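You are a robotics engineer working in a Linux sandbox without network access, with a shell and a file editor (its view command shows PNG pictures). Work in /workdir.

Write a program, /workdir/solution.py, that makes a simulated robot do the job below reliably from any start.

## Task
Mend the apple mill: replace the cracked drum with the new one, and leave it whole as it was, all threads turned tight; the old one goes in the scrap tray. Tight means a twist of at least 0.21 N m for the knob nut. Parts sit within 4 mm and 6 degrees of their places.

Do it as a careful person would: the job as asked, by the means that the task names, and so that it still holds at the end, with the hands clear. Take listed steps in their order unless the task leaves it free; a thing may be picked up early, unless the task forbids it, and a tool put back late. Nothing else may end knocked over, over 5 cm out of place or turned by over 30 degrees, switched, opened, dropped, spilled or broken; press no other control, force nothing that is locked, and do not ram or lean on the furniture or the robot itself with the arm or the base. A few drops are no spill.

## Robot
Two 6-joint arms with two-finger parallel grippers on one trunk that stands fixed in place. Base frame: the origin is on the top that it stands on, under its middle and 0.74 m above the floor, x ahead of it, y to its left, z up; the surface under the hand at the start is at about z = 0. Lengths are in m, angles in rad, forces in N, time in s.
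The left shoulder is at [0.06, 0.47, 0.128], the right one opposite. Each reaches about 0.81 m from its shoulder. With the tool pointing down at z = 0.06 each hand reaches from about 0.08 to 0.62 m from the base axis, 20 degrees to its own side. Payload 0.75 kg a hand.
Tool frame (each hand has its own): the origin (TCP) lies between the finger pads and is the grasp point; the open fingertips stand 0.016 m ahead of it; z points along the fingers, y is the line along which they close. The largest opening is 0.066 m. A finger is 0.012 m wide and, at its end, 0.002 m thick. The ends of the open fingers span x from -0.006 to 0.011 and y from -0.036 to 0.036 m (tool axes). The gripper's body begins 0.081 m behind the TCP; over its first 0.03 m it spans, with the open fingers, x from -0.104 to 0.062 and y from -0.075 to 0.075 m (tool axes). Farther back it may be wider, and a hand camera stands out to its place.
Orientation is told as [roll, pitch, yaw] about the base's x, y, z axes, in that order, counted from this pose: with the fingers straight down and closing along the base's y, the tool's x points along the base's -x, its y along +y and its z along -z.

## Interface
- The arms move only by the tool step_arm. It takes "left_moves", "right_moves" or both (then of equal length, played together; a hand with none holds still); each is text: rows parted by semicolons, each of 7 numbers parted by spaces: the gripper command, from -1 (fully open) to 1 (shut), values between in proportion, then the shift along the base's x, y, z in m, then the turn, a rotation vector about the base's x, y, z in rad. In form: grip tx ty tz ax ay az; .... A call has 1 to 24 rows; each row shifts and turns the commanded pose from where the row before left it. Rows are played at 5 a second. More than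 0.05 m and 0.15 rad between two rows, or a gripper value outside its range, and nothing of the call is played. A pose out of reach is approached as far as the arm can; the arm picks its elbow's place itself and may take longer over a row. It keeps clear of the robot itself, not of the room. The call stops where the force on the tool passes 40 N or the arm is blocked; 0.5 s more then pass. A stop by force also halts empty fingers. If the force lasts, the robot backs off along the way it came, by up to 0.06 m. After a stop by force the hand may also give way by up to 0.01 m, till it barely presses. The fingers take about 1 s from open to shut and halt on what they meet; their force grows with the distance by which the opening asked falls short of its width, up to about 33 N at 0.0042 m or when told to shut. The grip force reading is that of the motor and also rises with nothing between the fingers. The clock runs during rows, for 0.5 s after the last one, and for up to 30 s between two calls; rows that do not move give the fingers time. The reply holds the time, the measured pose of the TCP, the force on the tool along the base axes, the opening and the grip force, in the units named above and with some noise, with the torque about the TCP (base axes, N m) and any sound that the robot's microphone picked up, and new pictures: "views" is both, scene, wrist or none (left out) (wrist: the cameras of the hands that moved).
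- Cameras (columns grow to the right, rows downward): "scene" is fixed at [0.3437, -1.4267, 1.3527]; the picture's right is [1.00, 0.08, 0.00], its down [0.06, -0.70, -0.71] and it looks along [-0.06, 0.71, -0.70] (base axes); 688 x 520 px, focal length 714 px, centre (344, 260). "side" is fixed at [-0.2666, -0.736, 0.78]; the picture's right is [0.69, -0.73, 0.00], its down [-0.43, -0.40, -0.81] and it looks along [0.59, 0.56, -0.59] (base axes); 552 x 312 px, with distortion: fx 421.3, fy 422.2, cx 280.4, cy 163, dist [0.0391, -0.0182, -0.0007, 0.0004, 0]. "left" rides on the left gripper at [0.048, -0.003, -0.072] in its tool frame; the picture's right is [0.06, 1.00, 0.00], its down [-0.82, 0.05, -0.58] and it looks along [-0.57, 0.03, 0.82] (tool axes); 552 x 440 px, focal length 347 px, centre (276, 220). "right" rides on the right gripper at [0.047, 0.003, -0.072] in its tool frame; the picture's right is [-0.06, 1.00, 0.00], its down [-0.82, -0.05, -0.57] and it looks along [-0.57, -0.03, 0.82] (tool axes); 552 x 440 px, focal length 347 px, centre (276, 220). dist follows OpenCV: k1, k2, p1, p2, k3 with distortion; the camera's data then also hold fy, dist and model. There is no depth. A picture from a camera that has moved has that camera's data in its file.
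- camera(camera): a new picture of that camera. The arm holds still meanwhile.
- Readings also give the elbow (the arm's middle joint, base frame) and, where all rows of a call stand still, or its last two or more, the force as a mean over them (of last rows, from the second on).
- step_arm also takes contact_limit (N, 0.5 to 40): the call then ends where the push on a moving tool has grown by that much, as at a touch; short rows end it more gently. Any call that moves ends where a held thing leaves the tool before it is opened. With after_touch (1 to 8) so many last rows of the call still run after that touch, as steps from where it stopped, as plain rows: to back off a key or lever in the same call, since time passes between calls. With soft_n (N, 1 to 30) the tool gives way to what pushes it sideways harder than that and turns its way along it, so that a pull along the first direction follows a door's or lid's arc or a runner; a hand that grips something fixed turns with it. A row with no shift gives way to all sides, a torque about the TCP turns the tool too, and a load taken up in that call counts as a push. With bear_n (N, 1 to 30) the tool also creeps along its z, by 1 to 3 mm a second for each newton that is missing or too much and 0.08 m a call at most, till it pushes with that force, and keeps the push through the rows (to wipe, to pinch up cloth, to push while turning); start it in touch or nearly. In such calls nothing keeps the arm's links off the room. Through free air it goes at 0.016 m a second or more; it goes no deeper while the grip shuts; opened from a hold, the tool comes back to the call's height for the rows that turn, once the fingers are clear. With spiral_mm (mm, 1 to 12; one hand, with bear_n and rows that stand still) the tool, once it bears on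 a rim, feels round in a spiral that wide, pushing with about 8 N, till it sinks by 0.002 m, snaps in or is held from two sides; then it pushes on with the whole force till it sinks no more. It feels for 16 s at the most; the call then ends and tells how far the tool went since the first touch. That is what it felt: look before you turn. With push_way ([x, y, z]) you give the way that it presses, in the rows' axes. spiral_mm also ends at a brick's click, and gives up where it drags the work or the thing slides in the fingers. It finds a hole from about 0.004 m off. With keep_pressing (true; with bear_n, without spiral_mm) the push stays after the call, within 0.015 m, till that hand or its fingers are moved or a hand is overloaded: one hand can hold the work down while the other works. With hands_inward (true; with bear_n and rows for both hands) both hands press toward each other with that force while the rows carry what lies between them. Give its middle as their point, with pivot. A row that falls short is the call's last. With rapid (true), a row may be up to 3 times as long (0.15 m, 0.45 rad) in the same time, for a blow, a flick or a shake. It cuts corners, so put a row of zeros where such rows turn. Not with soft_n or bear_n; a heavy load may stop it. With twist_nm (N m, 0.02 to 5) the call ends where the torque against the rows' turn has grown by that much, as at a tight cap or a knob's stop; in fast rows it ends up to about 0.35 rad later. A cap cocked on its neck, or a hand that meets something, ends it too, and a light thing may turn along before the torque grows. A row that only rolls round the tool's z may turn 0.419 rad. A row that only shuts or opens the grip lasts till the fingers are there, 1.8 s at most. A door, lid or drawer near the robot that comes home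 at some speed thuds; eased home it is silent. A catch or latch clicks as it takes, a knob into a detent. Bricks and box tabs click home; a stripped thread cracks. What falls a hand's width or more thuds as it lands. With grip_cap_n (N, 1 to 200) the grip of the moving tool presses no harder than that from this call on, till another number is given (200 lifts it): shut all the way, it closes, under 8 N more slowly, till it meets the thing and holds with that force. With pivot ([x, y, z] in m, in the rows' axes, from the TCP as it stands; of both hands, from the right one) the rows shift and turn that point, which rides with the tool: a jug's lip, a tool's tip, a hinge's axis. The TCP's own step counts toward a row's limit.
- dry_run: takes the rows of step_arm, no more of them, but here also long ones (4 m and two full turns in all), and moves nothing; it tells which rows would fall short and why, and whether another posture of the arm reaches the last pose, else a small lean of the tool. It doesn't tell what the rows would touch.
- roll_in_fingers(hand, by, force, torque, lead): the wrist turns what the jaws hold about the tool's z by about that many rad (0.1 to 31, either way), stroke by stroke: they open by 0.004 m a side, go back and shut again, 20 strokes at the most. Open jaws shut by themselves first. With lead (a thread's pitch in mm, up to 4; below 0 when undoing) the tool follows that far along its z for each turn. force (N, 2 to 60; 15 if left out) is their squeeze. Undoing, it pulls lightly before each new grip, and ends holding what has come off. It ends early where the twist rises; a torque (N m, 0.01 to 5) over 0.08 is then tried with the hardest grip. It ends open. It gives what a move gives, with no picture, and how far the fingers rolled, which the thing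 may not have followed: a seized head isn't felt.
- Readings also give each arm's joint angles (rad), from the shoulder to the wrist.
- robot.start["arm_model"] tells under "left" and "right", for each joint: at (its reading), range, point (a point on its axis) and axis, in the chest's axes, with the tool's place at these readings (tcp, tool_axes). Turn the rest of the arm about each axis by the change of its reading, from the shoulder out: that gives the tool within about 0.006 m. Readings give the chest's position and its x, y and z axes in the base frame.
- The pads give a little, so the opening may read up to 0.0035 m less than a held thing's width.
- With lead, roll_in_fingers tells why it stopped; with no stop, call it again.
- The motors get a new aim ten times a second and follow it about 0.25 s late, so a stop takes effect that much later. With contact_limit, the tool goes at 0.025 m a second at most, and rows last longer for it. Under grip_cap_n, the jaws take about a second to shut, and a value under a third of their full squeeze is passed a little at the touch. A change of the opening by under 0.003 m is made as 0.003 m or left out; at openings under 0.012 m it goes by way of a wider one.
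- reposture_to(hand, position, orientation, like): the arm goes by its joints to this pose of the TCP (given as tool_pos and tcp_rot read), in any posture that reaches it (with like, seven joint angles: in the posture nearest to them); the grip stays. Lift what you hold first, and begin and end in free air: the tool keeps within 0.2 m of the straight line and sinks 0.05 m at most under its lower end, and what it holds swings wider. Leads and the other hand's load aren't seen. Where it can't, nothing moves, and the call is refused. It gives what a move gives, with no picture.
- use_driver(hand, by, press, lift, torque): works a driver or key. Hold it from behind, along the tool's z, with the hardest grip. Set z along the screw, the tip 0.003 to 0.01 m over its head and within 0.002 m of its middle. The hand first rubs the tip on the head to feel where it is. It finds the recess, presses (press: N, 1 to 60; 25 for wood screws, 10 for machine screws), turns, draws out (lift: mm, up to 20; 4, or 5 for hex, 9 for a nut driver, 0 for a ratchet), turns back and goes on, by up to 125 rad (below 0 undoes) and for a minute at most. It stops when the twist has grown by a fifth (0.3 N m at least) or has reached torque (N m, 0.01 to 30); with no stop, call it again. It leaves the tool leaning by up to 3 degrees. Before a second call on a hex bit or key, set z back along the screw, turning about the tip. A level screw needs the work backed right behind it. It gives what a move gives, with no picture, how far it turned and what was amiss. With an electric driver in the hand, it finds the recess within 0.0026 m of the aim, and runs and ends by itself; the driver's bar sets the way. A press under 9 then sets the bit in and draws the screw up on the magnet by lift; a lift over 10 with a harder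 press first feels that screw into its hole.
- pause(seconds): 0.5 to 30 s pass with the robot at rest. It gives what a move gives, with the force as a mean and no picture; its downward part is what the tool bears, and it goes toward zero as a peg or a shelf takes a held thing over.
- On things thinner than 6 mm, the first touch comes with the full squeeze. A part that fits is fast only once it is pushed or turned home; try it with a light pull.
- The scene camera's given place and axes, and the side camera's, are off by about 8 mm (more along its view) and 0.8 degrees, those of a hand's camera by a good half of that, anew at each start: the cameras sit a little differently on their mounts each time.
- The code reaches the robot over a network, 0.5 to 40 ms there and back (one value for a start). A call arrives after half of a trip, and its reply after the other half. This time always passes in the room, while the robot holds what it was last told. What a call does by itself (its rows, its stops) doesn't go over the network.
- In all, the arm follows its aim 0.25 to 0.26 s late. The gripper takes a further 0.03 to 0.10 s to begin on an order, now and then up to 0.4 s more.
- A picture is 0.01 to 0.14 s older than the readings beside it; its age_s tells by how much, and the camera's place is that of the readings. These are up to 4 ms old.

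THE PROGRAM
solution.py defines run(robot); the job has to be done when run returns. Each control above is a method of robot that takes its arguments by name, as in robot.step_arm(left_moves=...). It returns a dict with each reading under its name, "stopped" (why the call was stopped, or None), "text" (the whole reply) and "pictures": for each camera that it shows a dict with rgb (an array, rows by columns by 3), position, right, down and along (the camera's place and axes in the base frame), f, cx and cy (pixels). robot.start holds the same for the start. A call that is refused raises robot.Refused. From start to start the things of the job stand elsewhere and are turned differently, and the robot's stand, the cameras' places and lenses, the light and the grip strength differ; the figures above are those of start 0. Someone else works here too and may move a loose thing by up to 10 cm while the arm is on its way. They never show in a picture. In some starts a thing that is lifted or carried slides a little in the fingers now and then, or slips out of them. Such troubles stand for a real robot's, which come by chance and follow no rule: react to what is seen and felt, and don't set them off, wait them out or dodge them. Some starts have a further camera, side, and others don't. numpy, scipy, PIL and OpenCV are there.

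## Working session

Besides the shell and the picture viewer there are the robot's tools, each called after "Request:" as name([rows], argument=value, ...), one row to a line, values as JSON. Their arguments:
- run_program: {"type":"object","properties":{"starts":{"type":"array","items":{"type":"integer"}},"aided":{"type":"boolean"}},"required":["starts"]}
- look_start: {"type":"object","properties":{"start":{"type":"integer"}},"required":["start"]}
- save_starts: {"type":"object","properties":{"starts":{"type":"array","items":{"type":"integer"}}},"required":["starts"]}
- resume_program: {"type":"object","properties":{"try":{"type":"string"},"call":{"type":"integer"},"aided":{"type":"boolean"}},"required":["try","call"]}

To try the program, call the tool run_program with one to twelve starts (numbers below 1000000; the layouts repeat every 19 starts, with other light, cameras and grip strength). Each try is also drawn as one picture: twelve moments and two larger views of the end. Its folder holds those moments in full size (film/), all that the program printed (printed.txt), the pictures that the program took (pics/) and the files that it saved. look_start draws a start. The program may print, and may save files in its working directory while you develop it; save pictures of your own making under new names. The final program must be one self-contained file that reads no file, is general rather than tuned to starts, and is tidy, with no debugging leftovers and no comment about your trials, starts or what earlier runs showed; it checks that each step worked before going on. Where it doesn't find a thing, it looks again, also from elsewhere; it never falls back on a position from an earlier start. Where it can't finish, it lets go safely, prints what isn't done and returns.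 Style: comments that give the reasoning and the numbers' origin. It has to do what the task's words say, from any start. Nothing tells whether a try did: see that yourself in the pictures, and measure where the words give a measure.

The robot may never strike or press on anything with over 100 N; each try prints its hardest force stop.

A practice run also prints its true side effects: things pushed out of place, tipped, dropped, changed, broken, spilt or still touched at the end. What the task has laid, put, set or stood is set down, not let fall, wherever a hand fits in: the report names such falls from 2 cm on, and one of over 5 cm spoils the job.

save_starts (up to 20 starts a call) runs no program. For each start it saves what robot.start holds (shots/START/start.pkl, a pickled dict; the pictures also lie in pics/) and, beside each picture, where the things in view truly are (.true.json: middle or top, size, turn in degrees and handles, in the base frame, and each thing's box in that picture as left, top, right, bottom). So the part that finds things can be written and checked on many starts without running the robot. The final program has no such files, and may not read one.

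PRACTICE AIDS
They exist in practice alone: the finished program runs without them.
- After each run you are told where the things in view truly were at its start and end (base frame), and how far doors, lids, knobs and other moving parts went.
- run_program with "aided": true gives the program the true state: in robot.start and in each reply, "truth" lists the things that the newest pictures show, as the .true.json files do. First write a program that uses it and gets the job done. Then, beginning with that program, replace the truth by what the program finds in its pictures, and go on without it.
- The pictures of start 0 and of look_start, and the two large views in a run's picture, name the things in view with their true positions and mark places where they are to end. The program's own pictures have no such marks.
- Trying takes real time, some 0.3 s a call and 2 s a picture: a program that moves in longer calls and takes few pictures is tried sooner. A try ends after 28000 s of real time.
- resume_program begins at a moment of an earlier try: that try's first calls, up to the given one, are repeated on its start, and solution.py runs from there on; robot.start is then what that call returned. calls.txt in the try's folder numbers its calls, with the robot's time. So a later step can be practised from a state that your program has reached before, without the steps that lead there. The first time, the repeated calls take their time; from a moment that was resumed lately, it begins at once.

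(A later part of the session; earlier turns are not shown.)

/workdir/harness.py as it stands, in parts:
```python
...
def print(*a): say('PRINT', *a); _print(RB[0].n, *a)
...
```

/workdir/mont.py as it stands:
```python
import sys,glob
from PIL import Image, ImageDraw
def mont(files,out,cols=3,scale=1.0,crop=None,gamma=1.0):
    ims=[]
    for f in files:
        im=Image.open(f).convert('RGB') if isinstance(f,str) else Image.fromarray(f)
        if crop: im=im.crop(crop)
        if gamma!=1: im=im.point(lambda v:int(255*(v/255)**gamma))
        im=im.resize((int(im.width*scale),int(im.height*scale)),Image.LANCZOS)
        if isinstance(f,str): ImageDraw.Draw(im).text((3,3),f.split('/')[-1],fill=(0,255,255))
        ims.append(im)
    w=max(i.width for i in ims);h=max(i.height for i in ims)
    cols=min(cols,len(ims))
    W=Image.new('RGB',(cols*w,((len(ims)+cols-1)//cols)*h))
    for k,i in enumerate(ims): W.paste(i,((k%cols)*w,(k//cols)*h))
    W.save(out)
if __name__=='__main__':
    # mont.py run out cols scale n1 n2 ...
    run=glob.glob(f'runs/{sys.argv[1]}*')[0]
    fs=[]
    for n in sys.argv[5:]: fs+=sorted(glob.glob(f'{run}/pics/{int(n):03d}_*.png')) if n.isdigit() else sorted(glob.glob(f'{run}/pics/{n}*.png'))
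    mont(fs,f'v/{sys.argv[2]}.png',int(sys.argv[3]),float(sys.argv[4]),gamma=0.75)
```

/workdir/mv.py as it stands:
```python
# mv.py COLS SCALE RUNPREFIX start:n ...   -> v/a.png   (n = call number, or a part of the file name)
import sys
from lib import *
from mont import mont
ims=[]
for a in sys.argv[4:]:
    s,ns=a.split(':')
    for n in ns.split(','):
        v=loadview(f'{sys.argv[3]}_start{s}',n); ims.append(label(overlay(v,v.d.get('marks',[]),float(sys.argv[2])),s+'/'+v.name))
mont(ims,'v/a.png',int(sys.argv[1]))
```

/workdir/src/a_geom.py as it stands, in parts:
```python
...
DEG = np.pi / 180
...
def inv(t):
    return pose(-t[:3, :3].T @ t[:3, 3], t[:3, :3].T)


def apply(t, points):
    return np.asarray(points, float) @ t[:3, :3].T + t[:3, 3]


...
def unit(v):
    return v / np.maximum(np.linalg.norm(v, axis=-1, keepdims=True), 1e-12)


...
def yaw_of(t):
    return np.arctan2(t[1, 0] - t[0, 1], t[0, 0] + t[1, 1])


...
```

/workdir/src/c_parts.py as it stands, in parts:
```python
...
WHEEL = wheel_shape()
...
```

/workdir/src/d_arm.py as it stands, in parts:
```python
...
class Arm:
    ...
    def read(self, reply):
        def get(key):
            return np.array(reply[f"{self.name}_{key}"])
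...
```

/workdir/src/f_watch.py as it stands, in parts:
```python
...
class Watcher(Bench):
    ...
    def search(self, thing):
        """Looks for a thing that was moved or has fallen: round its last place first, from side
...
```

```bash
cd /workdir && cat > slot.py <<'EOF'
import pickle,glob,re,numpy as np,sys
from lib import *
for d in sorted(glob.glob('runs/036_start*')):
    try: L=open(d+'/log.txt').read().split('\n')
    except: continue
    on=False; last=None; out=[]
    for l in L:
        if 'STEP 3 ' in l: on=True
        if 'STEP 4 ' in l: on=False
        if not on: continue
        if 'held handwheel' in l: last=int(l.split()[0])
        if 'push miss' in l and last:
            f=glob.glob(d+'/view_%04d_*.pkl'%last)[0]; v=pickle.load(open(f,'rb'))
            T={t['name']:t for t in v['truth']}
            w,b=T.get('handwheel'),T.get('slotted block')
            fw=[x for x in v['fits'] if x['shape']=='WHEEL'][0]['pose']; fb=[x for x in v['fits'] if x['shape']=='BLOCK'][0]['pose']
            rel=inv(fb)@fw; tip=apply(rel,(0,0,0))+apply(rel,(0,0,0))*0
            dn=rel[:3,:3].T@-Z; dn[1]=0; tip=apply(rel,50*unit(dn))
            if tip[2]<17: last=None; continue
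            m=np.array(re.search(r'miss \[(.*?)\]',l)[1].split(),float)
            tw=(np.array(w['centre'])-np.array(b['centre']))*1000
            print(d[-7:],last,'est c',apply(rel,WHEEL.middle).round(1),'tip y %.2f'%(tip[1]+27.55),'yaw %.1f'%(yaw_of(rel)/DEG),'true',tw.round(1),'byaw %.0f'%(yaw_of(fb)/DEG),'OK' if m[2]<2.5 else 'hit',m[:3])
            last=None
EOF
python3 slot.py | head -60
```

```text
start10 279 est c [ -0.9 -41.   72. ] tip y -0.28 yaw -0.5 true [  0. -41.  62.] byaw -0 hit [0.3 0.5 5.6]
start10 288 est c [  0.  -40.2  72.6] tip y 0.19 yaw -0.3 true [  2. -41.  64.] byaw 0 OK [-0.1 -0.7 -1.1]
start11 301 est c [  3.6 -41.2  76. ] tip y -0.90 yaw 0.8 true [  2. -42.  66.] byaw -0 OK [ 1.2 -0.   0.6]
start12 283 est c [ -1.5 -40.4  69.8] tip y 0.27 yaw -0.7 true [  0. -41.  61.] byaw 0 hit [ 2.2 -1.   4.3]
start12 304 est c [  0.1 -40.6  73. ] tip y 0.13 yaw 0.1 true [ -1. -41.  63.] byaw -0 hit [5.3 1.8 6.5]
start12 325 est c [ -0.5 -39.3  73.3] tip y 1.32 yaw 0.1 true [ -1. -40.  63.] byaw 0 hit [4.7 0.9 5.2]
start12 342 est c [ -0.8 -41.5  71.4] tip y -0.98 yaw -0.1 true [ -1. -42.  62.] byaw 0 hit [4.  0.4 4.6]
start12 363 est c [  0.6 -39.9  72.2] tip y 0.87 yaw -0.5 true [  0. -41.  62.] byaw 0 OK [ 0.  -0.  -0.6]
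_start2 266 est c [ -0.8 -39.2  73.9] tip y 0.82 yaw -0.7 true [  0. -40.  65.] byaw 0 hit [-0.3  0.9  4.7]
_start2 273 est c [ -0.3 -40.5  73.7] tip y 0.26 yaw 0.1 true [  1. -41.  65.] byaw -0 OK [-0.1 -0.2  0.3]
_start3 272 est c [ -0.3 -40.8  73. ] tip y -0.27 yaw -0.5 true [  0. -41.  64.] byaw 0 hit [0.5 2.6 5.7]
_start3 289 est c [ -0.2 -40.4  72.7] tip y 0.05 yaw -0.1 true [  0. -41.  64.] byaw 0 hit [1.1 2.4 5.6]
_start3 300 est c [ -0.4 -39.6  73.6] tip y 0.85 yaw -0.0 true [ -1. -40.  65.] byaw 0 hit [0.6 2.6 5.7]
_start3 319 est c [ -1.6 -43.1  71.6] tip y -2.82 yaw 0.1 true [ -1. -44.  63.] byaw 0 hit [-0.5  2.7  4.7]
_start3 335 est c [ -1.3 -40.3  73.2] tip y 0.32 yaw 0.1 true [ -1. -41.  63.] byaw 0 OK [-0.9 -0.2  0.4]
_start4 266 est c [ -0.5 -40.5  72.2] tip y -0.01 yaw 0.1 true [  1. -41.  64.] byaw 0 OK [-0.  -0.3  0.2]
_start5 287 est c [  1.7 -39.4  73.3] tip y 1.38 yaw 0.0 true [  1. -40.  62.] byaw -0 hit [2.3 1.5 6.8]
_start5 301 est c [ -0.1 -40.3  72. ] tip y 0.29 yaw 0.1 true [ -1. -41.  62.] byaw -1 hit [1.9 2.4 5.5]
_start5 316 est c [ -0.5 -39.7  74.3] tip y 0.80 yaw -0.2 true [ -1. -40.  66.] byaw -0 hit [0.4 0.5 4.1]
_start5 332 est c [ -0.  -41.2  72. ] tip y -0.48 yaw 0.0 true [ -1. -42.  62.] byaw -0 OK [-0.4 -0.2  1.4]
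_start6 270 est c [  0.2 -40.6  72.5] tip y -0.05 yaw 0.1 true [  0. -41.  63.] byaw -0 OK [ 0.5 -0.5 -0.6]
_start7 270 est c [  0.5 -40.7  72.9] tip y -0.22 yaw -0.1 true [  0. -41.  63.] byaw -0 hit [3.6 2.7 5.2]
```

```bash
cd /workdir && cat > steps.py <<'EOF'
import glob,re,sys
for d in sorted(glob.glob(f'runs/{sys.argv[1]}*')):
    try: L=open(d+'/log.txt').read().split('\n')
    except: continue
    n=[int(l.split()[0]) for l in L if re.match(r'\d+ STEP',l)]+[int(L[-2].split()[0]) if L[-2][:1].isdigit() else 0]
    print('%-8s'%d.split('start')[1],' '.join('%3d'%(b-a) for a,b in zip([0]+n,n)))
print('         srv nut nut hop whl rng cap cap old new cap cap rng whl hop nut nut')
EOF
python3 steps.py 036; awk '/STEP 9 /,/STEP 10 /' runs/036_start10/log.txt | cut -c1-150 | head -60
```

```text
1         56
10        55  83  72  29  58  36  32  25  49  41  64  54  50  45  39  85  92
11        65  89  75  31  50  39  30  28  52  48  46  57  49  57  56 -772
12        57  78  74  27 136  43  28  33  43  43  76  56  51  40  42  88  94
13        58
2         60  69  77  26  50  31  32  31  44  37  48  68  48  41  47  82  72
3         57  78  77  27 105  41  34  27  39  38  42  59  40  54  66  94  92
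4         59  71  73  31  41  35  28  25  50  38 110  65  46  40  57  85  82
5         56  82  73  28 102  35  32  27  45  55  44  46  52  46  46  89  94
6         55  81  73  25  45  32  32  33  96  47  72  59 -650
7         54  74  75  29  50  42  34  29  35  46  52  56  35  45  38  81  85
9         57
         srv nut nut hop whl rng cap cap old new cap cap rng whl hop nut nut
480 STEP 9 bearing cap t 997.0
480  choose bearing cap left from [125.8 -164.6 36.5 -180.0 14.8 135.3] e0.4 to [20.9 58.0 126.4 180.0 15.0 0.0] e0.4 0.1s
484   went l [116.8 -155.6 84.8 -180.0 14.8 135.3] miss [1.2 0.2 -0.3 0.1 -0.1 0.1]
485   see bearing cap ok 0.78/112 0.78  d [-0.0 -0.2 0.6 -0.1 -0.0 0.0] err [-0.4 0.5 0.6] y45.0 t0 
488   see bearing cap ok 0.82/148 0.82  d [-0.0 0.4 -0.1 0.0 0.1 0.1] err [-0.4 0.9 0.5] y45.0 t0 
495   closed 13.4 F 34
496   push miss [-1.1 2.3 -7.4 0.9 0.5 0.0] F [1.4 -2.8 -8.3]
496 PRINT Trying again: the bearing cap does not come free.
496  choose bearing cap left from [125.5 -161.7 49.7 180.0 14.0 135.3] e0.4 to [20.6 58.0 126.5 180.0 15.0 0.0] e0.4 0.0s
501   went l [20.6 58.0 201.7 180.0 15.0 0.0] miss [0.9 0.8 -0.5 0.1 0.1 -0.1]
502   mill l ok 0.81/109 jump [-0.1 0.2 0.3 -0.0 -0.1 -0.1]
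502   held bearing cap ok 0.47/83 0.47  d [0.3 -0.2 0.0 0.4 0.3 0.0] err [1.1 0.2 1.0] y-90.0 t1 
509   mill l ok 0.69/92 jump [-0.1 -0.3 -0.4 -0.1 0.0 0.0]
509   held bearing cap NO 0.36/66 0.36  d [0.0 0.0 0.0 0.0 0.0 0.0] err [1.0 -0.2 0.4] y-90.0 t0 
515   mill l ok 0.79/83 jump [-0.1 0.3 0.1 0.1 0.0 -0.1]
515   held bearing cap NO 0.40/73 0.40  d [0.0 0.0 0.0 0.0 0.0 0.0] err [0.3 0.1 0.6] y-90.0 t0 
521   mill l ok 0.68/90 jump [0.1 -0.0 -0.3 0.0 -0.0 0.1]
521   held bearing cap NO 0.37/68 0.37  d [0.0 0.0 0.0 0.0 0.0 0.0] err [0.7 0.2 0.5] y-90.0 t0 
522   push miss [1.1 -0.0 0.5 -0.0 0.1 0.1] F [-0.1 -1.1 1.2]
523   mill l ok 0.62/71 jump [-0.2 -0.1 0.1 -0.0 0.0 -0.1]
523   held bearing cap NO 0.36/65 0.37  d [0.0 0.0 0.0 0.0 0.0 0.0] err [0.9 -0.1 0.6] y-90.0 t0 
524   push miss [0.4 -0.4 -1.2 0.1 0.2 0.3] F [1.1 0.2 1.4]
525   mill l ok 0.59/60 jump [-0.1 -0.1 0.3 0.1 -0.0 0.1]
525   held bearing cap NO 0.39/71 0.40  d [0.0 0.0 0.0 0.0 0.0 0.0] err [0.2 -0.4 0.2] y-90.0 t0 
526   push miss [0.3 -0.3 -0.8 0.1 0.1 0.1] F [0.2 -0.5 0.5]
527   mill l NO 0.39/45 jump [0.0 0.0 0.0 0.0 0.0 0.0]
527   held bearing cap ok 0.45/81 0.45  d [0.1 -0.1 -0.1 0.2 -0.0 -0.1] err [0.3 -0.2 0.2] y-90.0 t0 
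528   push miss [0.3 -0.7 -1.1 0.2 -0.1 0.2] F [0.8 -1.3 1.1]
529   mill l ok 0.73/77 jump [-0.3 0.2 -0.0 -0.0 0.0 0.1]
529   held bearing cap ok 0.50/90 0.50  d [0.0 -0.1 0.1 0.2 0.3 0.0] err [0.0 0.3 0.6] y-90.0 t0 
530   push miss [0.6 -0.4 -1.3 0.2 -0.4 0.0] F [0.2 -0.9 1.2]
531   mill l ok 0.69/82 jump [0.4 -0.2 0.6 -0.0 -0.4 0.2]
531   held bearing cap ok 0.48/85 0.48  d [-0.0 0.0 0.0 -0.1 -0.2 -0.0] err [0.3 0.5 1.1] y-90.0 t0 
532   push miss [1.2 0.1 3.2 -0.1 -0.2 0.2] F [1.8 -1.2 13.1]
533   mill l ok 0.71/90 jump [-0.0 0.1 -0.6 0.0 0.2 -0.2]
533   held bearing cap ok 0.48/85 0.49  d [0.2 -0.1 0.1 0.2 0.4 -0.1] err [1.3 0.1 0.5] y-90.0 t0 
538   mill l ok 0.57/167 jump [0.7 0.4 0.1 -0.1 0.1 -0.0]
538   see bearing cap NO 0.35/54 0.37  d [0.0 0.0 0.0 0.0 0.0 0.0] err [0.3 0.1 0.5] y-90.0 t0 
543   went l [5.4 58.1 197.5 180.0 -10.0 180.0] miss [-0.4 -0.6 2.3 -0.2 -0.0 -0.1]
544   see bearing cap ok 0.87/133 0.87  d [-1.0 -0.3 0.3 0.0 0.4 -0.1] err [-0.6 -0.3 0.8] y-90.0 t0 
544 CHECKPOINT s10
544 STEP 10 bearing cap t 1119.2
```

```bash
cd /workdir && python3 an.py 036 stat | cut -c1-170; python3 an.py 036 no | awk '{print $1,$3,$4,$5}' | sort | uniq -c | sort -rn | head -30; python3 mv.py 3 1 036 10:509,523,527,538 6:703 11:862
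```

```text
('held', 'bearing cap') 215 NO 16 merit pct [36.3 46.4 76. ] err mean [-0.   0.2  0.8] sd [0.8 0.4 0.6]
('held', 'cracked drum') 31 NO 0 merit pct [47. 57. 75.] err mean [-0.4  0.4  0.4] sd [0.9 0.4 0.5]
('held', 'handwheel') 172 NO 0 merit pct [62.4 69.  80.5] err mean [-0.4 -0.2  0.5] sd [1.4 0.6 1.3]
('held', 'hopper') 63 NO 0 merit pct [58. 66. 76.] err mean [-0.2  0.2  0.5] sd [0.5 0.6 0.6]
('held', 'knob nut') 72 NO 1 merit pct [43.4 49.2 64.5] err mean [-0.2  0.3 -0.3] sd [0.7 0.8 0.7]
('held', 'new drum') 23 NO 0 merit pct [54. 55. 57.] err mean [ 0.1 -0.1  0.3] sd [0.3 0.3 0.4]
('held', 'spacer ring') 92 NO 7 merit pct [32.1 45.  69.5] err mean [ 0.1 -0.3  0.6] sd [1.  1.  0.7]
('see', 'bearing cap') 121 NO 4 merit pct [39.8 57.  76. ] err mean [-0.1  0.2  1.1] sd [0.8 0.6 1.2]
('see', 'cracked drum') 31 NO 1 merit pct [24.6 26.  75. ] err mean [-0.8 -0.4 -0.2] sd [4.1 2.5 0.7]
('see', 'handwheel') 51 NO 0 merit pct [67. 76. 81.] err mean [ 0.5 -0.1  0.8] sd [1.9 0.4 1.3]
('see', 'hopper') 51 NO 0 merit pct [36. 61. 76.] err mean [0.4 0.6 0.3] sd [3.1 3.5 0.7]
('see', 'knob nut') 99 NO 0 merit pct [44.9 51.8 66. ] err mean [-0.1 -0.   1.1] sd [0.6 0.5 0.8]
('see', 'new drum') 194 NO 0 merit pct [49.9 56.  63. ] err mean [ 0.  -0.3  0.1] sd [0.5 1.3 0.8]
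('see', 'scrap tray') 51 NO 1 merit pct [36. 44. 59.] err mean [ 0.   0.5 -1.6] sd [1.2 1.4 1.4]
('see', 'slotted block') 150 NO 0 merit pct [51.  56.9 68. ] err mean [-0.2 -0.5 -0. ] sd [2. 1. 1.]
('see', 'spacer ring') 54 NO 0 merit pct [58.2 63.3 72. ] err mean [0.1 0.2 0.6] sd [1.3 1.1 0.6]
      9 5/s9 held bearing cap
      5 10/s9 held bearing cap
      2 3/s9 held bearing cap
      2 12/s11 held spacer ring
      1 6/s9 see bearing cap
      1 6/s7 see cracked drum
      1 6/s11 held spacer ring
      1 4/s11 held spacer ring
      1 3/s11 held spacer ring
      1 2/s7 see scrap tray
      1 2/s15 held knob nut
      1 12/s9 see bearing cap
      1 11/s11 held spacer ring
      1 10/s9 see bearing cap
      1 10/s5 see bearing cap
      1 10/s11 held spacer ring
```

View /workdir/v/a.png

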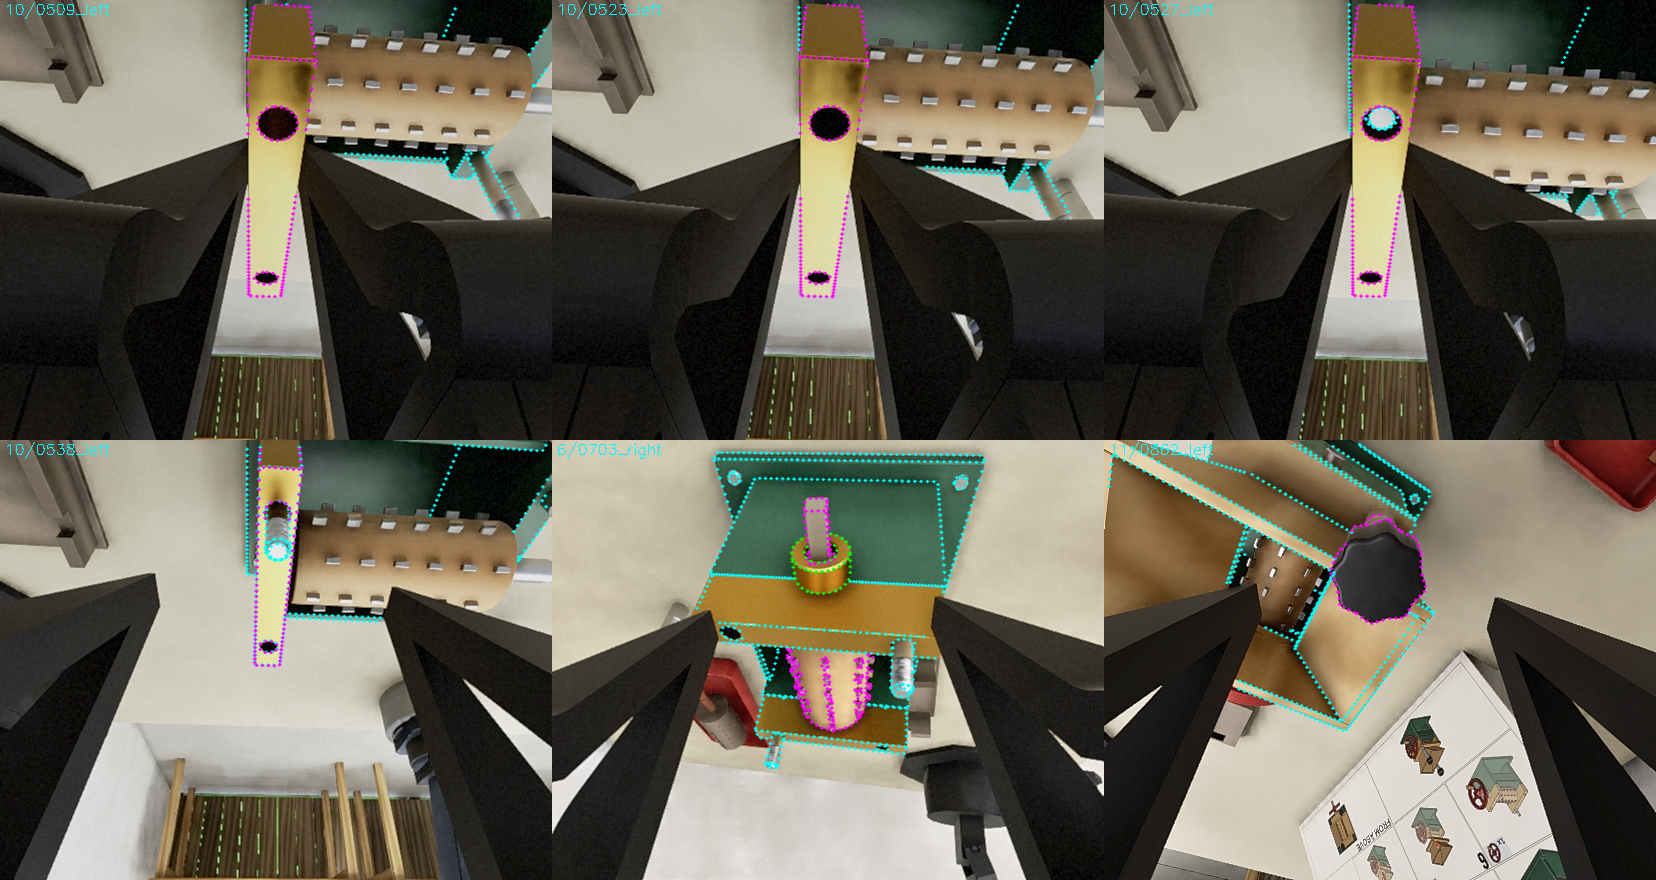

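```bash
cd /workdir && awk '/STEP 9 /,/STEP 10 /' runs/036_start4/log.txt | grep -v "mill . ok" | cut -c1-150 | sed -n 14,60p; python3 an.py 036 wide | grep -v "held handwheel" | cut -c1-140 | head -50
```

```text
486   push miss [-0.5 0.4 -0.1 -0.1 -0.2 -0.1] F [4.3 12.8 -0.2]
487   held bearing cap ok 0.77/172 0.77  d [0.0 -0.1 0.0 0.3 -0.1 0.0] err [-0.2 -0.6 0.5] y-90.0 t1 
488   push miss [-0.0 0.2 1.9 0.4 -0.0 0.4] F [-1.2 -1.6 3.5]
489   held bearing cap ok 0.77/166 0.77  d [0.2 0.2 -0.1 -0.5 0.4 -0.1] err [-0.1 0.4 1.5] y-90.0 t1 
490   push miss [-0.8 0.5 11.0 0.6 -0.9 0.1] F [-1.6 0.0 14.8]
491   held bearing cap ok 0.77/162 0.79  d [1.0 0.2 0.5 -0.6 2.6 0.0] err [-0.6 -0.2 1.0] y-90.0 t2 
492   push miss [-0.5 0.6 -0.3 0.2 -0.1 -0.1] F [-4.9 -10.5 -6.1]
493   push miss [-0.6 0.0 -1.5 0.1 -0.0 0.1] F [1.3 1.4 0.6]
494   held bearing cap ok 0.80/165 0.79  d [-0.1 -0.4 0.6 0.8 -0.1 0.2] err [-0.8 -0.3 0.5] y-90.0 t1 
495   push miss [-0.2 -0.8 0.9 0.3 -0.1 0.1] F [-4.9 -10.9 -4.2]
496   held bearing cap ok 0.78/161 0.78  d [0.1 0.1 -0.1 -0.2 0.2 -0.1] err [-0.7 0.1 1.2] y-90.0 t1 
497   push miss [-0.4 -0.2 -2.6 0.0 0.0 0.1] F [0.8 2.5 0.7]
498   held bearing cap ok 0.77/156 0.78  d [-0.0 -0.1 -0.1 0.3 -0.0 0.0] err [0.1 0.6 0.3] y-90.0 t1 
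499   push miss [0.2 -0.2 0.5 0.3 0.0 0.1] F [0.0 -0.1 -0.2]
500   held bearing cap ok 0.76/153 0.77  d [0.1 0.2 -0.0 -0.3 0.2 -0.1] err [-0.1 -0.0 0.2] y-90.0 t1 
501   push miss [-0.3 0.5 2.6 0.3 -0.3 0.1] F [0.7 2.9 10.4]
502   held bearing cap ok 0.77/153 0.77  d [0.1 0.2 0.3 -0.3 0.2 -0.1] err [0.1 -0.6 0.7] y-90.0 t0 
507   see bearing cap ok 0.58/98 0.72 WIDE d [0.8 0.0 2.6 0.1 -2.4 0.0] err [0.3 -0.6 3.2] y-90.0 t0 
511   went r [-3.2 56.4 200.3 180.0 -10.0 30.0] miss [-0.4 0.5 1.8 0.2 -0.1 -0.2]
512   see bearing cap ok 0.45/61 0.55 WIDE d [-1.1 0.6 7.5 -1.2 -0.4 0.3] err [-0.9 0.3 10.7] y-90.0 t0 
512 PRINT Trying again: the bearing cap is not home.
512  choose bearing cap left from [12.6 59.8 136.3 178.9 -18.3 0.8] e0.5 to [14.7 58.0 124.7 180.0 -15.0 0.0] e0.4 0.3s
517   went r [42.9 -440.8 330.0 180.0 0.0 179.7] miss [-1.1 -0.6 -0.3 0.1 -0.1 0.1]
521   went l [-3.1 60.5 183.7 178.9 -18.3 0.8] miss [1.0 -0.3 1.4 -0.1 0.2 0.1]
522   see bearing cap ok 0.69/108 0.74  d [0.0 -0.4 -10.1 0.9 3.3 -0.3] err [-0.1 -0.3 0.7] y-90.0 t0 
525   see bearing cap ok 0.70/135 0.72  d [0.0 -0.0 -0.2 0.0 -0.0 -0.0] err [-0.1 -0.4 0.5] y-90.0 t0 
531   closed 13.6 F 32
532   push miss [0.2 0.1 -3.2 0.5 0.1 -0.0] F [-0.1 -2.7 -7.6]
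532  choose bearing cap left from [14.9 58.8 178.0 -179.5 -15.0 -0.2] e0.6 to [14.8 58.0 124.9 180.0 -15.0 0.0] e0.4 0.0s
534   went l [14.8 58.0 200.1 180.0 -15.0 0.0] miss [-0.1 1.1 -3.2 1.0 0.2 -0.1]
535   held bearing cap ok 0.72/143 0.72  d [0.2 -0.0 -1.6 -0.2 0.1 -0.1] err [0.6 -0.5 0.7] y-90.0 t1 
542   held bearing cap ok 0.75/150 0.76  d [0.1 -0.1 -0.1 0.3 0.2 0.1] err [0.3 0.5 0.4] y-90.0 t0 
544   held bearing cap ok 0.75/149 0.75  d [0.0 0.0 -0.0 -0.1 0.0 -0.0] err [0.7 0.6 0.3] y-90.0 t0 
545   push miss [0.4 0.4 0.5 0.1 0.2 0.0] F [3.7 -14.2 -0.5]
546   held bearing cap ok 0.74/143 0.77  d [0.0 -0.2 0.0 0.4 0.0 0.1] err [0.5 0.5 0.6] y-90.0 t1 
547   push miss [0.6 0.8 -0.5 0.3 0.1 0.1] F [4.6 -15.3 -1.3]
548   held bearing cap ok 0.76/146 0.79  d [0.0 0.3 0.0 -0.5 -0.0 -0.1] err [0.5 0.2 0.3] y-90.0 t1 
549   push miss [0.6 0.6 1.2 -0.0 0.1 -0.0] F [0.6 -1.9 1.0]
550   held bearing cap ok 0.76/146 0.76  d [0.0 -0.0 0.0 0.0 0.0 0.0] err [0.7 0.5 0.1] y-90.0 t0 
551   push miss [1.1 0.8 1.0 -0.2 -0.0 -0.1] F [0.6 -1.2 1.8]
552   held bearing cap ok 0.76/142 0.78  d [0.1 -0.0 -0.0 0.1 0.1 0.0] err [0.0 0.1 0.9] y-90.0 t0 
553   push miss [-0.0 0.3 -0.5 0.3 -0.1 0.0] F [0.3 -1.0 1.4]
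554   held bearing cap ok 0.77/140 0.79  d [-0.0 0.1 0.1 -0.1 0.0 -0.0] err [0.0 0.5 0.7] y-90.0 t0 
555   push miss [-0.6 0.1 2.5 0.0 -0.2 -0.1] F [2.5 -5.2 10.0]
556   held bearing cap ok 0.72/133 0.75  d [0.1 0.1 0.2 -0.1 0.2 -0.1] err [0.9 -0.1 0.4] y-90.0 t0 
561   see bearing cap ok 0.81/128 0.83  d [-0.1 -0.0 0.1 0.1 0.4 -0.1] err [-0.1 -0.0 0.6] y-90.0 t0 
561 CHECKPOINT s10
10/s2  239   see hopper ok 0.58/192 0.58  d [-1.0 0.3 -5.7 0.3 0.1 0.2] err [-0.5 0.2 0.2] y-45.0 t0 
10/s3  263   see slotted block ok 0.57/39 0.59  d [2.5 -0.6 4.5 -0.3 0.1 0.1] err [5.7 -1.6 1.8] y-90.0 t0 
10/s3  292   see slotted block ok 0.62/74 0.70 WIDE d [0.2 -0.6 1.4 0.1 0.4 0.5] err [5.7 -1.5 2.7] y-90.0 t0 
10/s4  318   see slotted block ok 0.79/123 0.79  d [-0.1 5.5 -2.2 -0.6 -0.2 0.5] err [5.3 4.6 0.3] y-90.0 t0 
10/s7  417   see scrap tray ok 0.44/127 0.55 WIDE d [-0.1 -4.0 3.7 0.8 -2.0 0.4] err [-0.0 -0.3 -0.1] y-90.0 t0 
10/s7  439   see cracked drum ok 0.25/124 0.49 WIDE d [-14.0 5.8 -0.2 -0.3 12.1 -0.1] err [-0.3 5.9 0.6] y-90.0 t34 
10/s11  643   held spacer ring ok 0.41/23 0.58 WIDE d [0.0 -0.0 -0.1 1.9 -0.4 -0.2] err [-0.1 -0.1 0.2] y158.0 t91 
10/s14  817   see knob nut ok 0.65/70 0.73 WIDE d [-0.1 0.0 2.3 -0.4 -0.7 -10.9] err [-0.5 0.3 2.7] y-57.0 t0 
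11/s3  301   see slotted block ok 0.57/81 0.69 WIDE d [-0.8 0.5 -2.4 0.1 -1.8 -0.7] err [-2.5 -0.2 -2.8] y-90.0 t0 
11/s7  441   see scrap tray ok 0.54/184 0.59  d [-0.5 -5.1 -0.6 1.1 0.3 -0.6] err [-1.5 -3.0 -1.2] y-90.0 t0 
11/s7  459   see cracked drum ok 0.26/127 0.80 WIDE d [23.6 -0.2 -1.4 -0.5 -33.3 -0.1] err [-0.3 0.3 0.1] y-90.0 t56 
11/s11  626   see new drum ok 0.64/69 0.74 WIDE d [-0.4 -6.3 2.4 -0.8 -4.5 0.1] err [0.4 -7.1 2.5] y-90.0 t11 
11/s11  631   see new drum ok 0.57/60 0.67 WIDE d [-0.2 0.9 -0.2 -0.0 0.4 0.0] err [0.2 -6.2 2.2] y-90.0 t11 
11/s11  637   see new drum ok 0.59/65 0.68 WIDE d [-0.1 1.1 -0.3 0.1 0.6 0.1] err [0.1 -5.1 1.9] y-90.0 t11 
11/s11  643   see new drum ok 0.63/69 0.72 WIDE d [0.0 -0.7 0.2 -0.2 -0.2 -0.2] err [0.1 -5.8 2.1] y-90.0 t11 
11/s11  649   see new drum ok 0.47/69 0.59 WIDE d [-0.3 6.5 -0.5 -0.5 1.0 0.2] err [-0.6 -0.5 0.1] y-90.0 t11 
11/s12  663   see handwheel ok 0.67/131 0.78 WIDE d [3.1 -0.3 3.5 -0.1 0.2 0.2] err [1.0 -0.2 2.3] y8.0 t90 
11/s12  716   see handwheel ok 0.65/123 0.81 WIDE d [-0.4 -0.6 -0.1 -0.0 -10.8 0.2] err [-0.9 0.3 0.1] y0.0 t90 
11/s13  725   see hopper ok 0.28/132 0.45 WIDE d [-18.6 -16.9 -0.6 0.3 -0.1 2.3] err [21.7 24.6 -0.0] y137.0 t0 
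11/s13  728   see hopper ok 0.36/151 0.51 WIDE d [-19.9 -21.8 1.5 -1.8 1.3 0.2] err [2.4 3.7 1.4] y137.0 t0 
11/s14  862   see knob nut ok 0.65/70 0.78 WIDE d [1.1 -2.6 2.9 -3.2 -0.9 19.2] err [0.1 -0.5 3.2] y-70.0 t0 
12/s0  126   held knob nut ok 0.64/78 0.67  d [-0.6 0.1 4.6 -0.0 -0.0 -14.2] err [-1.2 2.1 -0.2] y-120.0 t0 
12/s7  484   see scrap tray ok 0.35/98 0.46 WIDE d [5.8 0.9 -2.6 0.9 -1.6 0.4] err [4.9 -0.9 -3.1] y-90.0 t0 
12/s7  505   see scrap tray ok 0.71/140 0.70  d [-5.1 2.7 1.6 -0.8 1.5 -0.2] err [0.1 2.0 -1.4] y-90.0 t0 
12/s10  688   see bearing cap ok 0.62/93 0.72 WIDE d [-1.6 0.0 1.9 -0.2 1.7 -0.1] err [-2.8 -0.6 3.2] y-90.0 t0 
2/s0  120   held knob nut ok 0.73/85 0.73  d [-1.2 0.5 4.5 -0.7 -0.2 9.9] err [-0.8 1.3 0.5] y-56.0 t1 
2/s1  197   held knob nut ok 0.64/80 0.75 WIDE d [0.4 -0.1 -0.0 -0.1 0.2 20.0] err [-0.6 0.8 0.5] y-66.0 t0 
2/s3  257   see slotted block ok 0.69/57 0.80 WIDE d [-0.3 -0.6 2.0 -0.0 0.1 0.1] err [-0.6 -0.9 2.7] y-90.0 t0 
2/s5  323   see bearing cap ok 0.60/114 0.77 WIDE d [0.5 0.3 0.9 0.9 -1.3 -0.1] err [0.3 0.1 1.4] y-90.0 t0 
2/s6  351   see bearing cap ok 0.66/86 0.77 WIDE d [-1.0 -0.2 1.3 -0.9 0.6 -0.0] err [-0.8 -0.0 1.3] y-90.0 t0 
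2/s7  389   see scrap tray ok 0.48/149 0.60 WIDE d [-2.9 3.1 -4.9 0.6 -1.1 0.5] err [-0.5 0.6 -5.4] y-90.0 t0 
2/s7  406   see scrap tray ok 0.55/137 0.53  d [-1.1 -0.9 4.3 -1.0 0.0 -0.0] err [-1.6 -0.1 -1.1] y-90.0 t0 
2/s7  420   see cracked drum ok 0.31/151 0.45 WIDE d [-11.5 -6.0 0.3 0.5 17.1 -0.1] err [-1.8 -5.7 0.4] y-90.0 t28 
3/s5  394   see bearing cap ok 0.65/104 0.75 WIDE d [1.7 0.3 2.3 0.6 -0.7 0.1] err [1.5 0.1 2.3] y-90.0 t0 
3/s7  485   see cracked drum ok 0.26/125 0.54 WIDE d [23.4 -6.4 -0.4 -0.1 11.9 -0.2] err [-0.8 -5.4 0.7] y-90.0 t56 
3/s9  559   see bearing cap ok 0.56/85 0.65 WIDE d [1.2 0.3 1.2 0.7 -0.9 -0.2] err [1.8 -0.4 2.9] y-90.0 t0 
3/s10  611   held bearing cap ok 0.67/118 0.82 WIDE d [0.5 -0.0 0.2 0.0 1.2 0.0] err [-0.9 0.3 1.7] y-90.0 t1 
3/s11  645   see new drum ok 0.68/83 0.78 WIDE d [-0.5 -3.9 1.6 0.1 0.4 0.4] err [-0.6 -4.1 1.8] y-90.0 t7 
3/s11  651   see new drum ok 0.59/74 0.69 WIDE d [0.0 1.2 -0.1 0.3 -0.3 -0.0] err [-0.6 -2.8 1.5] y-90.0 t7 
3/s15  898   held knob nut ok 0.59/59 0.61  d [-5.0 -1.4 -0.8 1.0 -3.7 -0.4] err [-3.1 2.4 -0.5] y-90.0 t1 
3/s15  906   held knob nut ok 0.46/44 0.45  d [5.2 0.8 -0.2 -0.4 4.1 0.9] err [-0.3 -0.1 0.6] y-18.0 t4 
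3/s15  967   see knob nut ok 0.55/63 0.73 WIDE d [-0.3 0.2 1.2 -0.1 -0.1 22.0] err [-0.4 0.3 1.6] y-22.0 t0 
4/s7  372   see scrap tray ok 0.44/127 0.64 WIDE d [3.6 0.4 -4.4 -0.7 1.8 0.5] err [1.5 0.9 -4.9] y-90.0 t0 
4/s7  398   see scrap tray ok 0.44/145 0.67 WIDE d [-0.6 -2.6 -0.1 0.4 -0.3 -0.8] err [1.1 0.3 -0.7] y-90.0 t0 
4/s7  413   see cracked drum ok 0.28/129 0.49 WIDE d [23.8 -4.0 -2.9 0.1 13.0 -0.1] err [1.4 -3.7 -2.2] y-90.0 t56 
4/s9  507   see bearing cap ok 0.58/98 0.72 WIDE d [0.8 0.0 2.6 0.1 -2.4 0.0] err [0.3 -0.6 3.2] y-90.0 t0 
4/s9  512   see bearing cap ok 0.45/61 0.55 WIDE d [-1.1 0.6 7.5 -1.2 -0.4 0.3] err [-0.9 0.3 10.7] y-90.0 t0 
4/s9  522   see bearing cap ok 0.69/108 0.74  d [0.0 -0.4 -10.1 0.9 3.3 -0.3] err [-0.1 -0.3 0.7] y-90.0 t0 
5/s7  441   see scrap tray ok 0.59/187 0.60  d [-1.1 -3.5 -4.8 -0.1 1.9 -0.5] err [2.7 -0.8 -5.3] y-90.0 t0 
5/s7  480   see cracked drum ok 0.24/122 0.58 WIDE d [14.0 5.9 -0.9 -0.5 -10.7 -0.2] err [0.2 6.3 -0.3] y-90.0 t34 
```

```bash
cd /workdir && python3 mv.py 3 1.1 036 4:507,512,372 5:441 12:484 10:417
```

```text
(no output)
```

View /workdir/v/a.png

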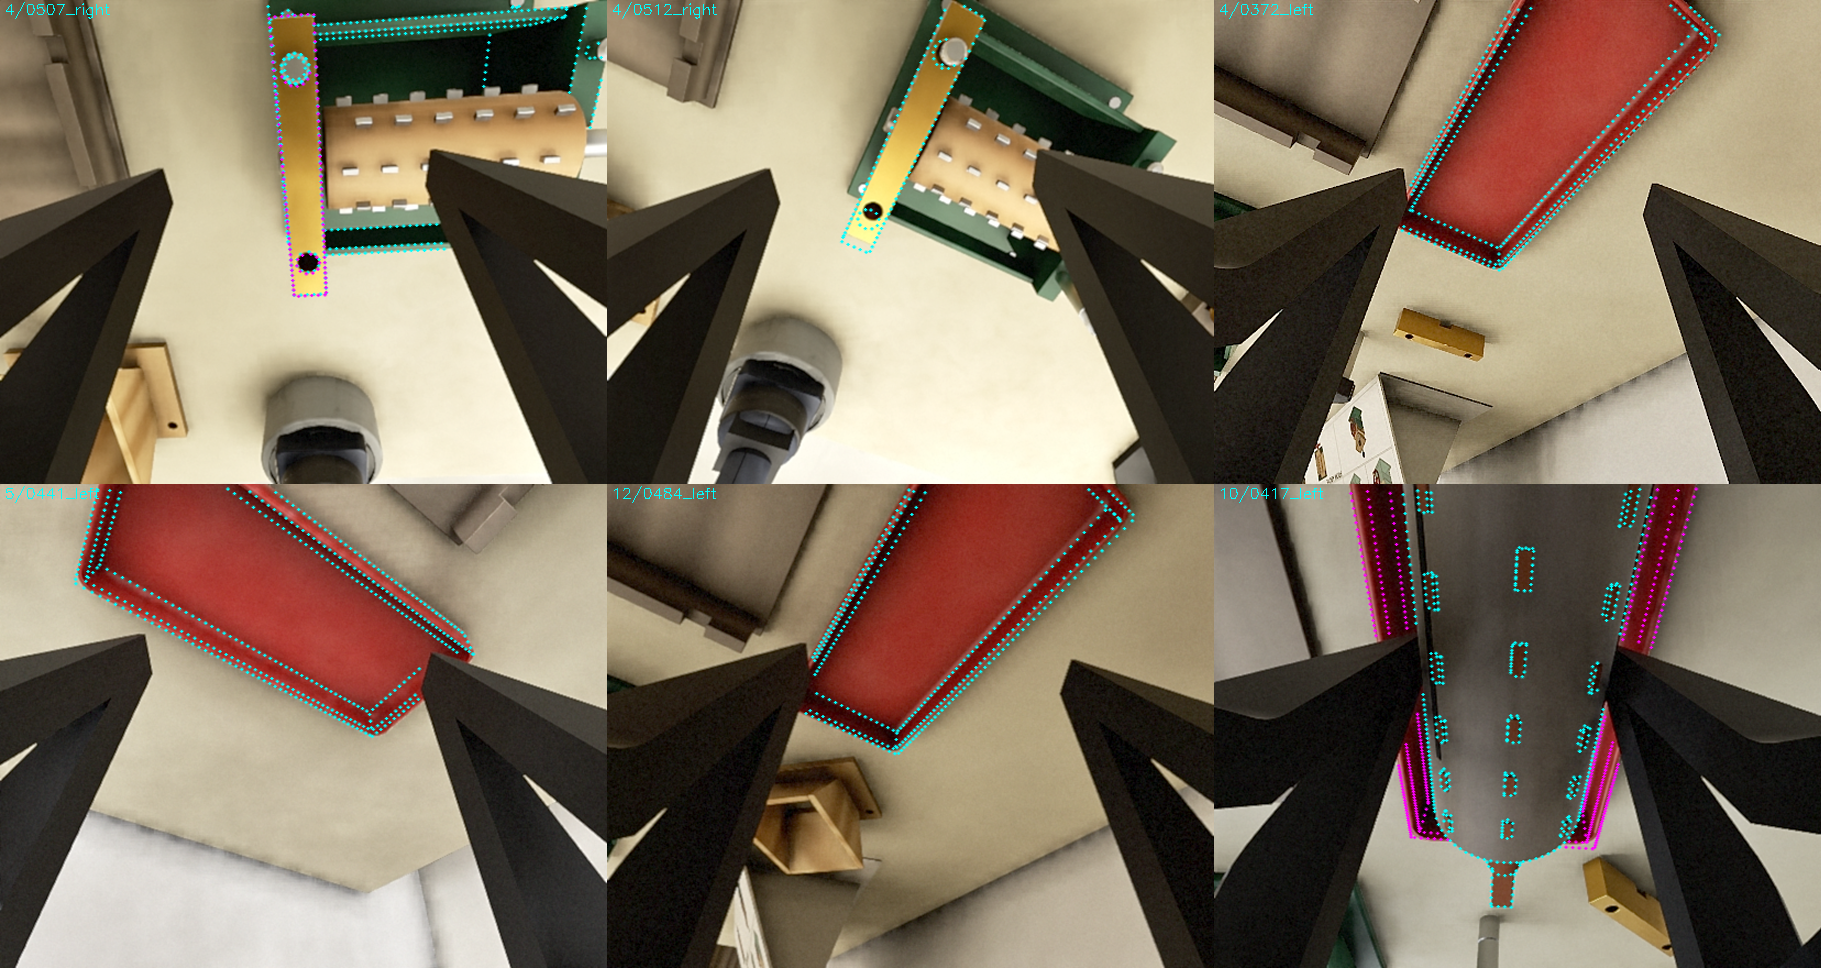

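```bash
cd /workdir && awk '$1>=455 && $1<=480' runs/036_start11/log.txt | cut -c1-160; grep "choose hopper" runs/036_start11/log.txt | cut -c1-160; grep "find " runs/036_start11/log.txt | cut -c1-100; sed -n '462,474p' runs/036_start11/calls.txt | cut -c1-120; python3 mv.py 3 1 036 11:465,471,475
```

```text
459   see scrap tray ok 0.62/244 0.62  d [0.2 0.6 -0.2 -0.2 -0.1 0.1] err [-0.9 1.9 -0.9] y-90.0 t0 
459   see cracked drum ok 0.26/127 0.80 WIDE d [23.6 -0.2 -1.4 -0.5 -33.3 -0.1] err [-0.3 0.3 0.1] y-90.0 t56 
459 CHECKPOINT s08
459 STEP 8 new drum t 999.1
464   went l [-42.5 152.8 143.7 180.0 10.0 30.0] miss [-0.4 -1.9 2.6 -0.5 -0.2 -0.5]
465   see new drum ok 0.79/306 0.79  d [0.2 0.7 0.5 -89.5 -11.4 0.4] err [-0.2 1.0 -1.9] y7.0 t0 0.79 0.79 0.34 0.53 0.36 0.79 0.52 0.31 0.72 0.72 0.72 0.33
465  choose new drum left from [-96.2 128.3 31.4 -180.0 15.0 -172.8] e0.4 to [-0.0 -4.1 99.3 180.0 15.0 90.0] e0.4 0.1s
470   went l [-109.0 126.7 79.7 -180.0 15.0 -172.8] miss [-0.5 -1.6 0.9 -0.0 -0.0 0.0]
471   see new drum ok 0.75/398 0.76  d [-0.6 0.1 0.6 0.1 0.5 -0.2] err [-0.9 1.0 -1.4] y7.0 t0 
474   see new drum ok 0.62/358 0.62  d [0.1 0.1 0.4 -0.2 0.0 0.0] err [-0.7 1.1 -1.1] y7.0 t0 
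479   closed 46.3 F 33
480   push miss [-1.1 1.8 -3.0 0.5 0.3 0.3] F [-0.1 -1.2 -8.4]
480  choose new drum left from [-97.8 131.3 47.8 179.2 14.2 -172.9] e0.3 to [-0.0 -4.3 98.8 180.0 15.0 90.0] e0.4 0.0s
229  choose hopper left from [2.5 42.9 166.0 180.0 0.0 180.0] e0.0 to [-188.0 217.8 48.0 180.0 0.0 45.0] e0.0 0.3s
246  choose hopper left from [1.7 45.0 191.2 179.7 -0.0 180.0] e0.1 to [-188.2 217.7 47.9 180.0 0.0 45.0] e0.0 0.0s
716  choose hopper left from [-188.1 217.4 48.5 -179.6 0.5 44.5] e0.0 to [2.5 42.9 166.0 180.0 0.0 180.0] e0.0 0.0s
736  choose hopper left from [-223.4 183.1 67.1 -179.5 1.9 47.2] e0.0 to [2.0 42.9 166.6 180.0 0.0 180.0] e0.0 0.0s
0   find None [242.1 -17.5 -11.9 0.1 0.8 -0.4] 0.18 0.19 0.50 0.36 0.62 0.38 0.14 0.17 0.15 0.19 0.1
65   find TRAY [175.0 260.9 -3.0 -0.6 3.4 -0.2] 0.63 0.67 0.64 0.67 0.06 0.08 0.07 0.08 0.07 0.08 0.
65   find LEAFLET [279.4 -251.8 -0.3 -2.7 0.1 -92.6] 0.57 0.68 0.08 0.19 0.30 0.23 0.12 0.14 0.11 0.
65   find STAND [13.8 250.7 2.6 1.6 -0.3 -0.1] 0.88 0.74 0.41 0.47 0.88 0.73 0.40 0.44 0.15 0.16 0.5
65   find BLOCK [-27.3 -261.7 -1.0 -3.9 -0.1 0.1] 0.29 0.34 0.66 0.62 0.09 0.09 0.11 0.07 0.14 0.11 
65   find NEW_DRUM [-100.4 127.1 21.6 0.2 -0.2 97.1] 0.60 0.39 0.81 0.75 0.19 0.24 0.15 0.22 0.08 0.
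875   find NUT None 0.05 0.01 0.04 0.00 0.05 0.00 0.07 0.00 0.03 0.14 0.07 0.00
935   find NUT None 0.09 0.02 0.11 0.06 0.02 0.03 0.07 0.08 0.08 0.07 0.05 0.06
462 1007.2 s step_arm
463 1008.7 s step_arm
464 1009.7 s reposture_to
465 1010.6 s step_arm
466 1014.8 s step_arm
467 1020.4 s step_arm
468 1021.7 s step_arm
469 1024.0 s step_arm
470 1025.0 s reposture_to
471 1025.9 s step_arm
472 1027.6 s step_arm
473 1029.3 s step_arm
474 1030.3 s step_armTraceback (most recent call last):
  File "/workdir/mv.py", line 9, in <module>
    v=loadview(f'{sys.argv[3]}_start{s}',n); ims.append(label(overlay(v,v.d.get('marks',[]),float(sys.argv[2])),s+'/'+v.name))
  File "/workdir/lib.py", line 20, in loadview
    f=sorted(glob.glob(f'{_d}/runs/{run}/view_{int(n):04d}_*.pkl') or glob.glob(f'{_d}/runs/{run}*/view_{int(n):04d}_*.pkl'))[0]; d=pickle.load(open(f,'rb'))
      ~~~~~~~~~~~~~~~~~~~~~~~~~~~~~~~~~~~~~~~~~~~~~~~~~~~~~~~~~~~~~~~~~~~~~~~~~~~~~~~~~~~~~~~~~~~~~~~~~~~~~~~~~~~~~~~~~~~~~~~^^^
IndexError: list index out of range
```

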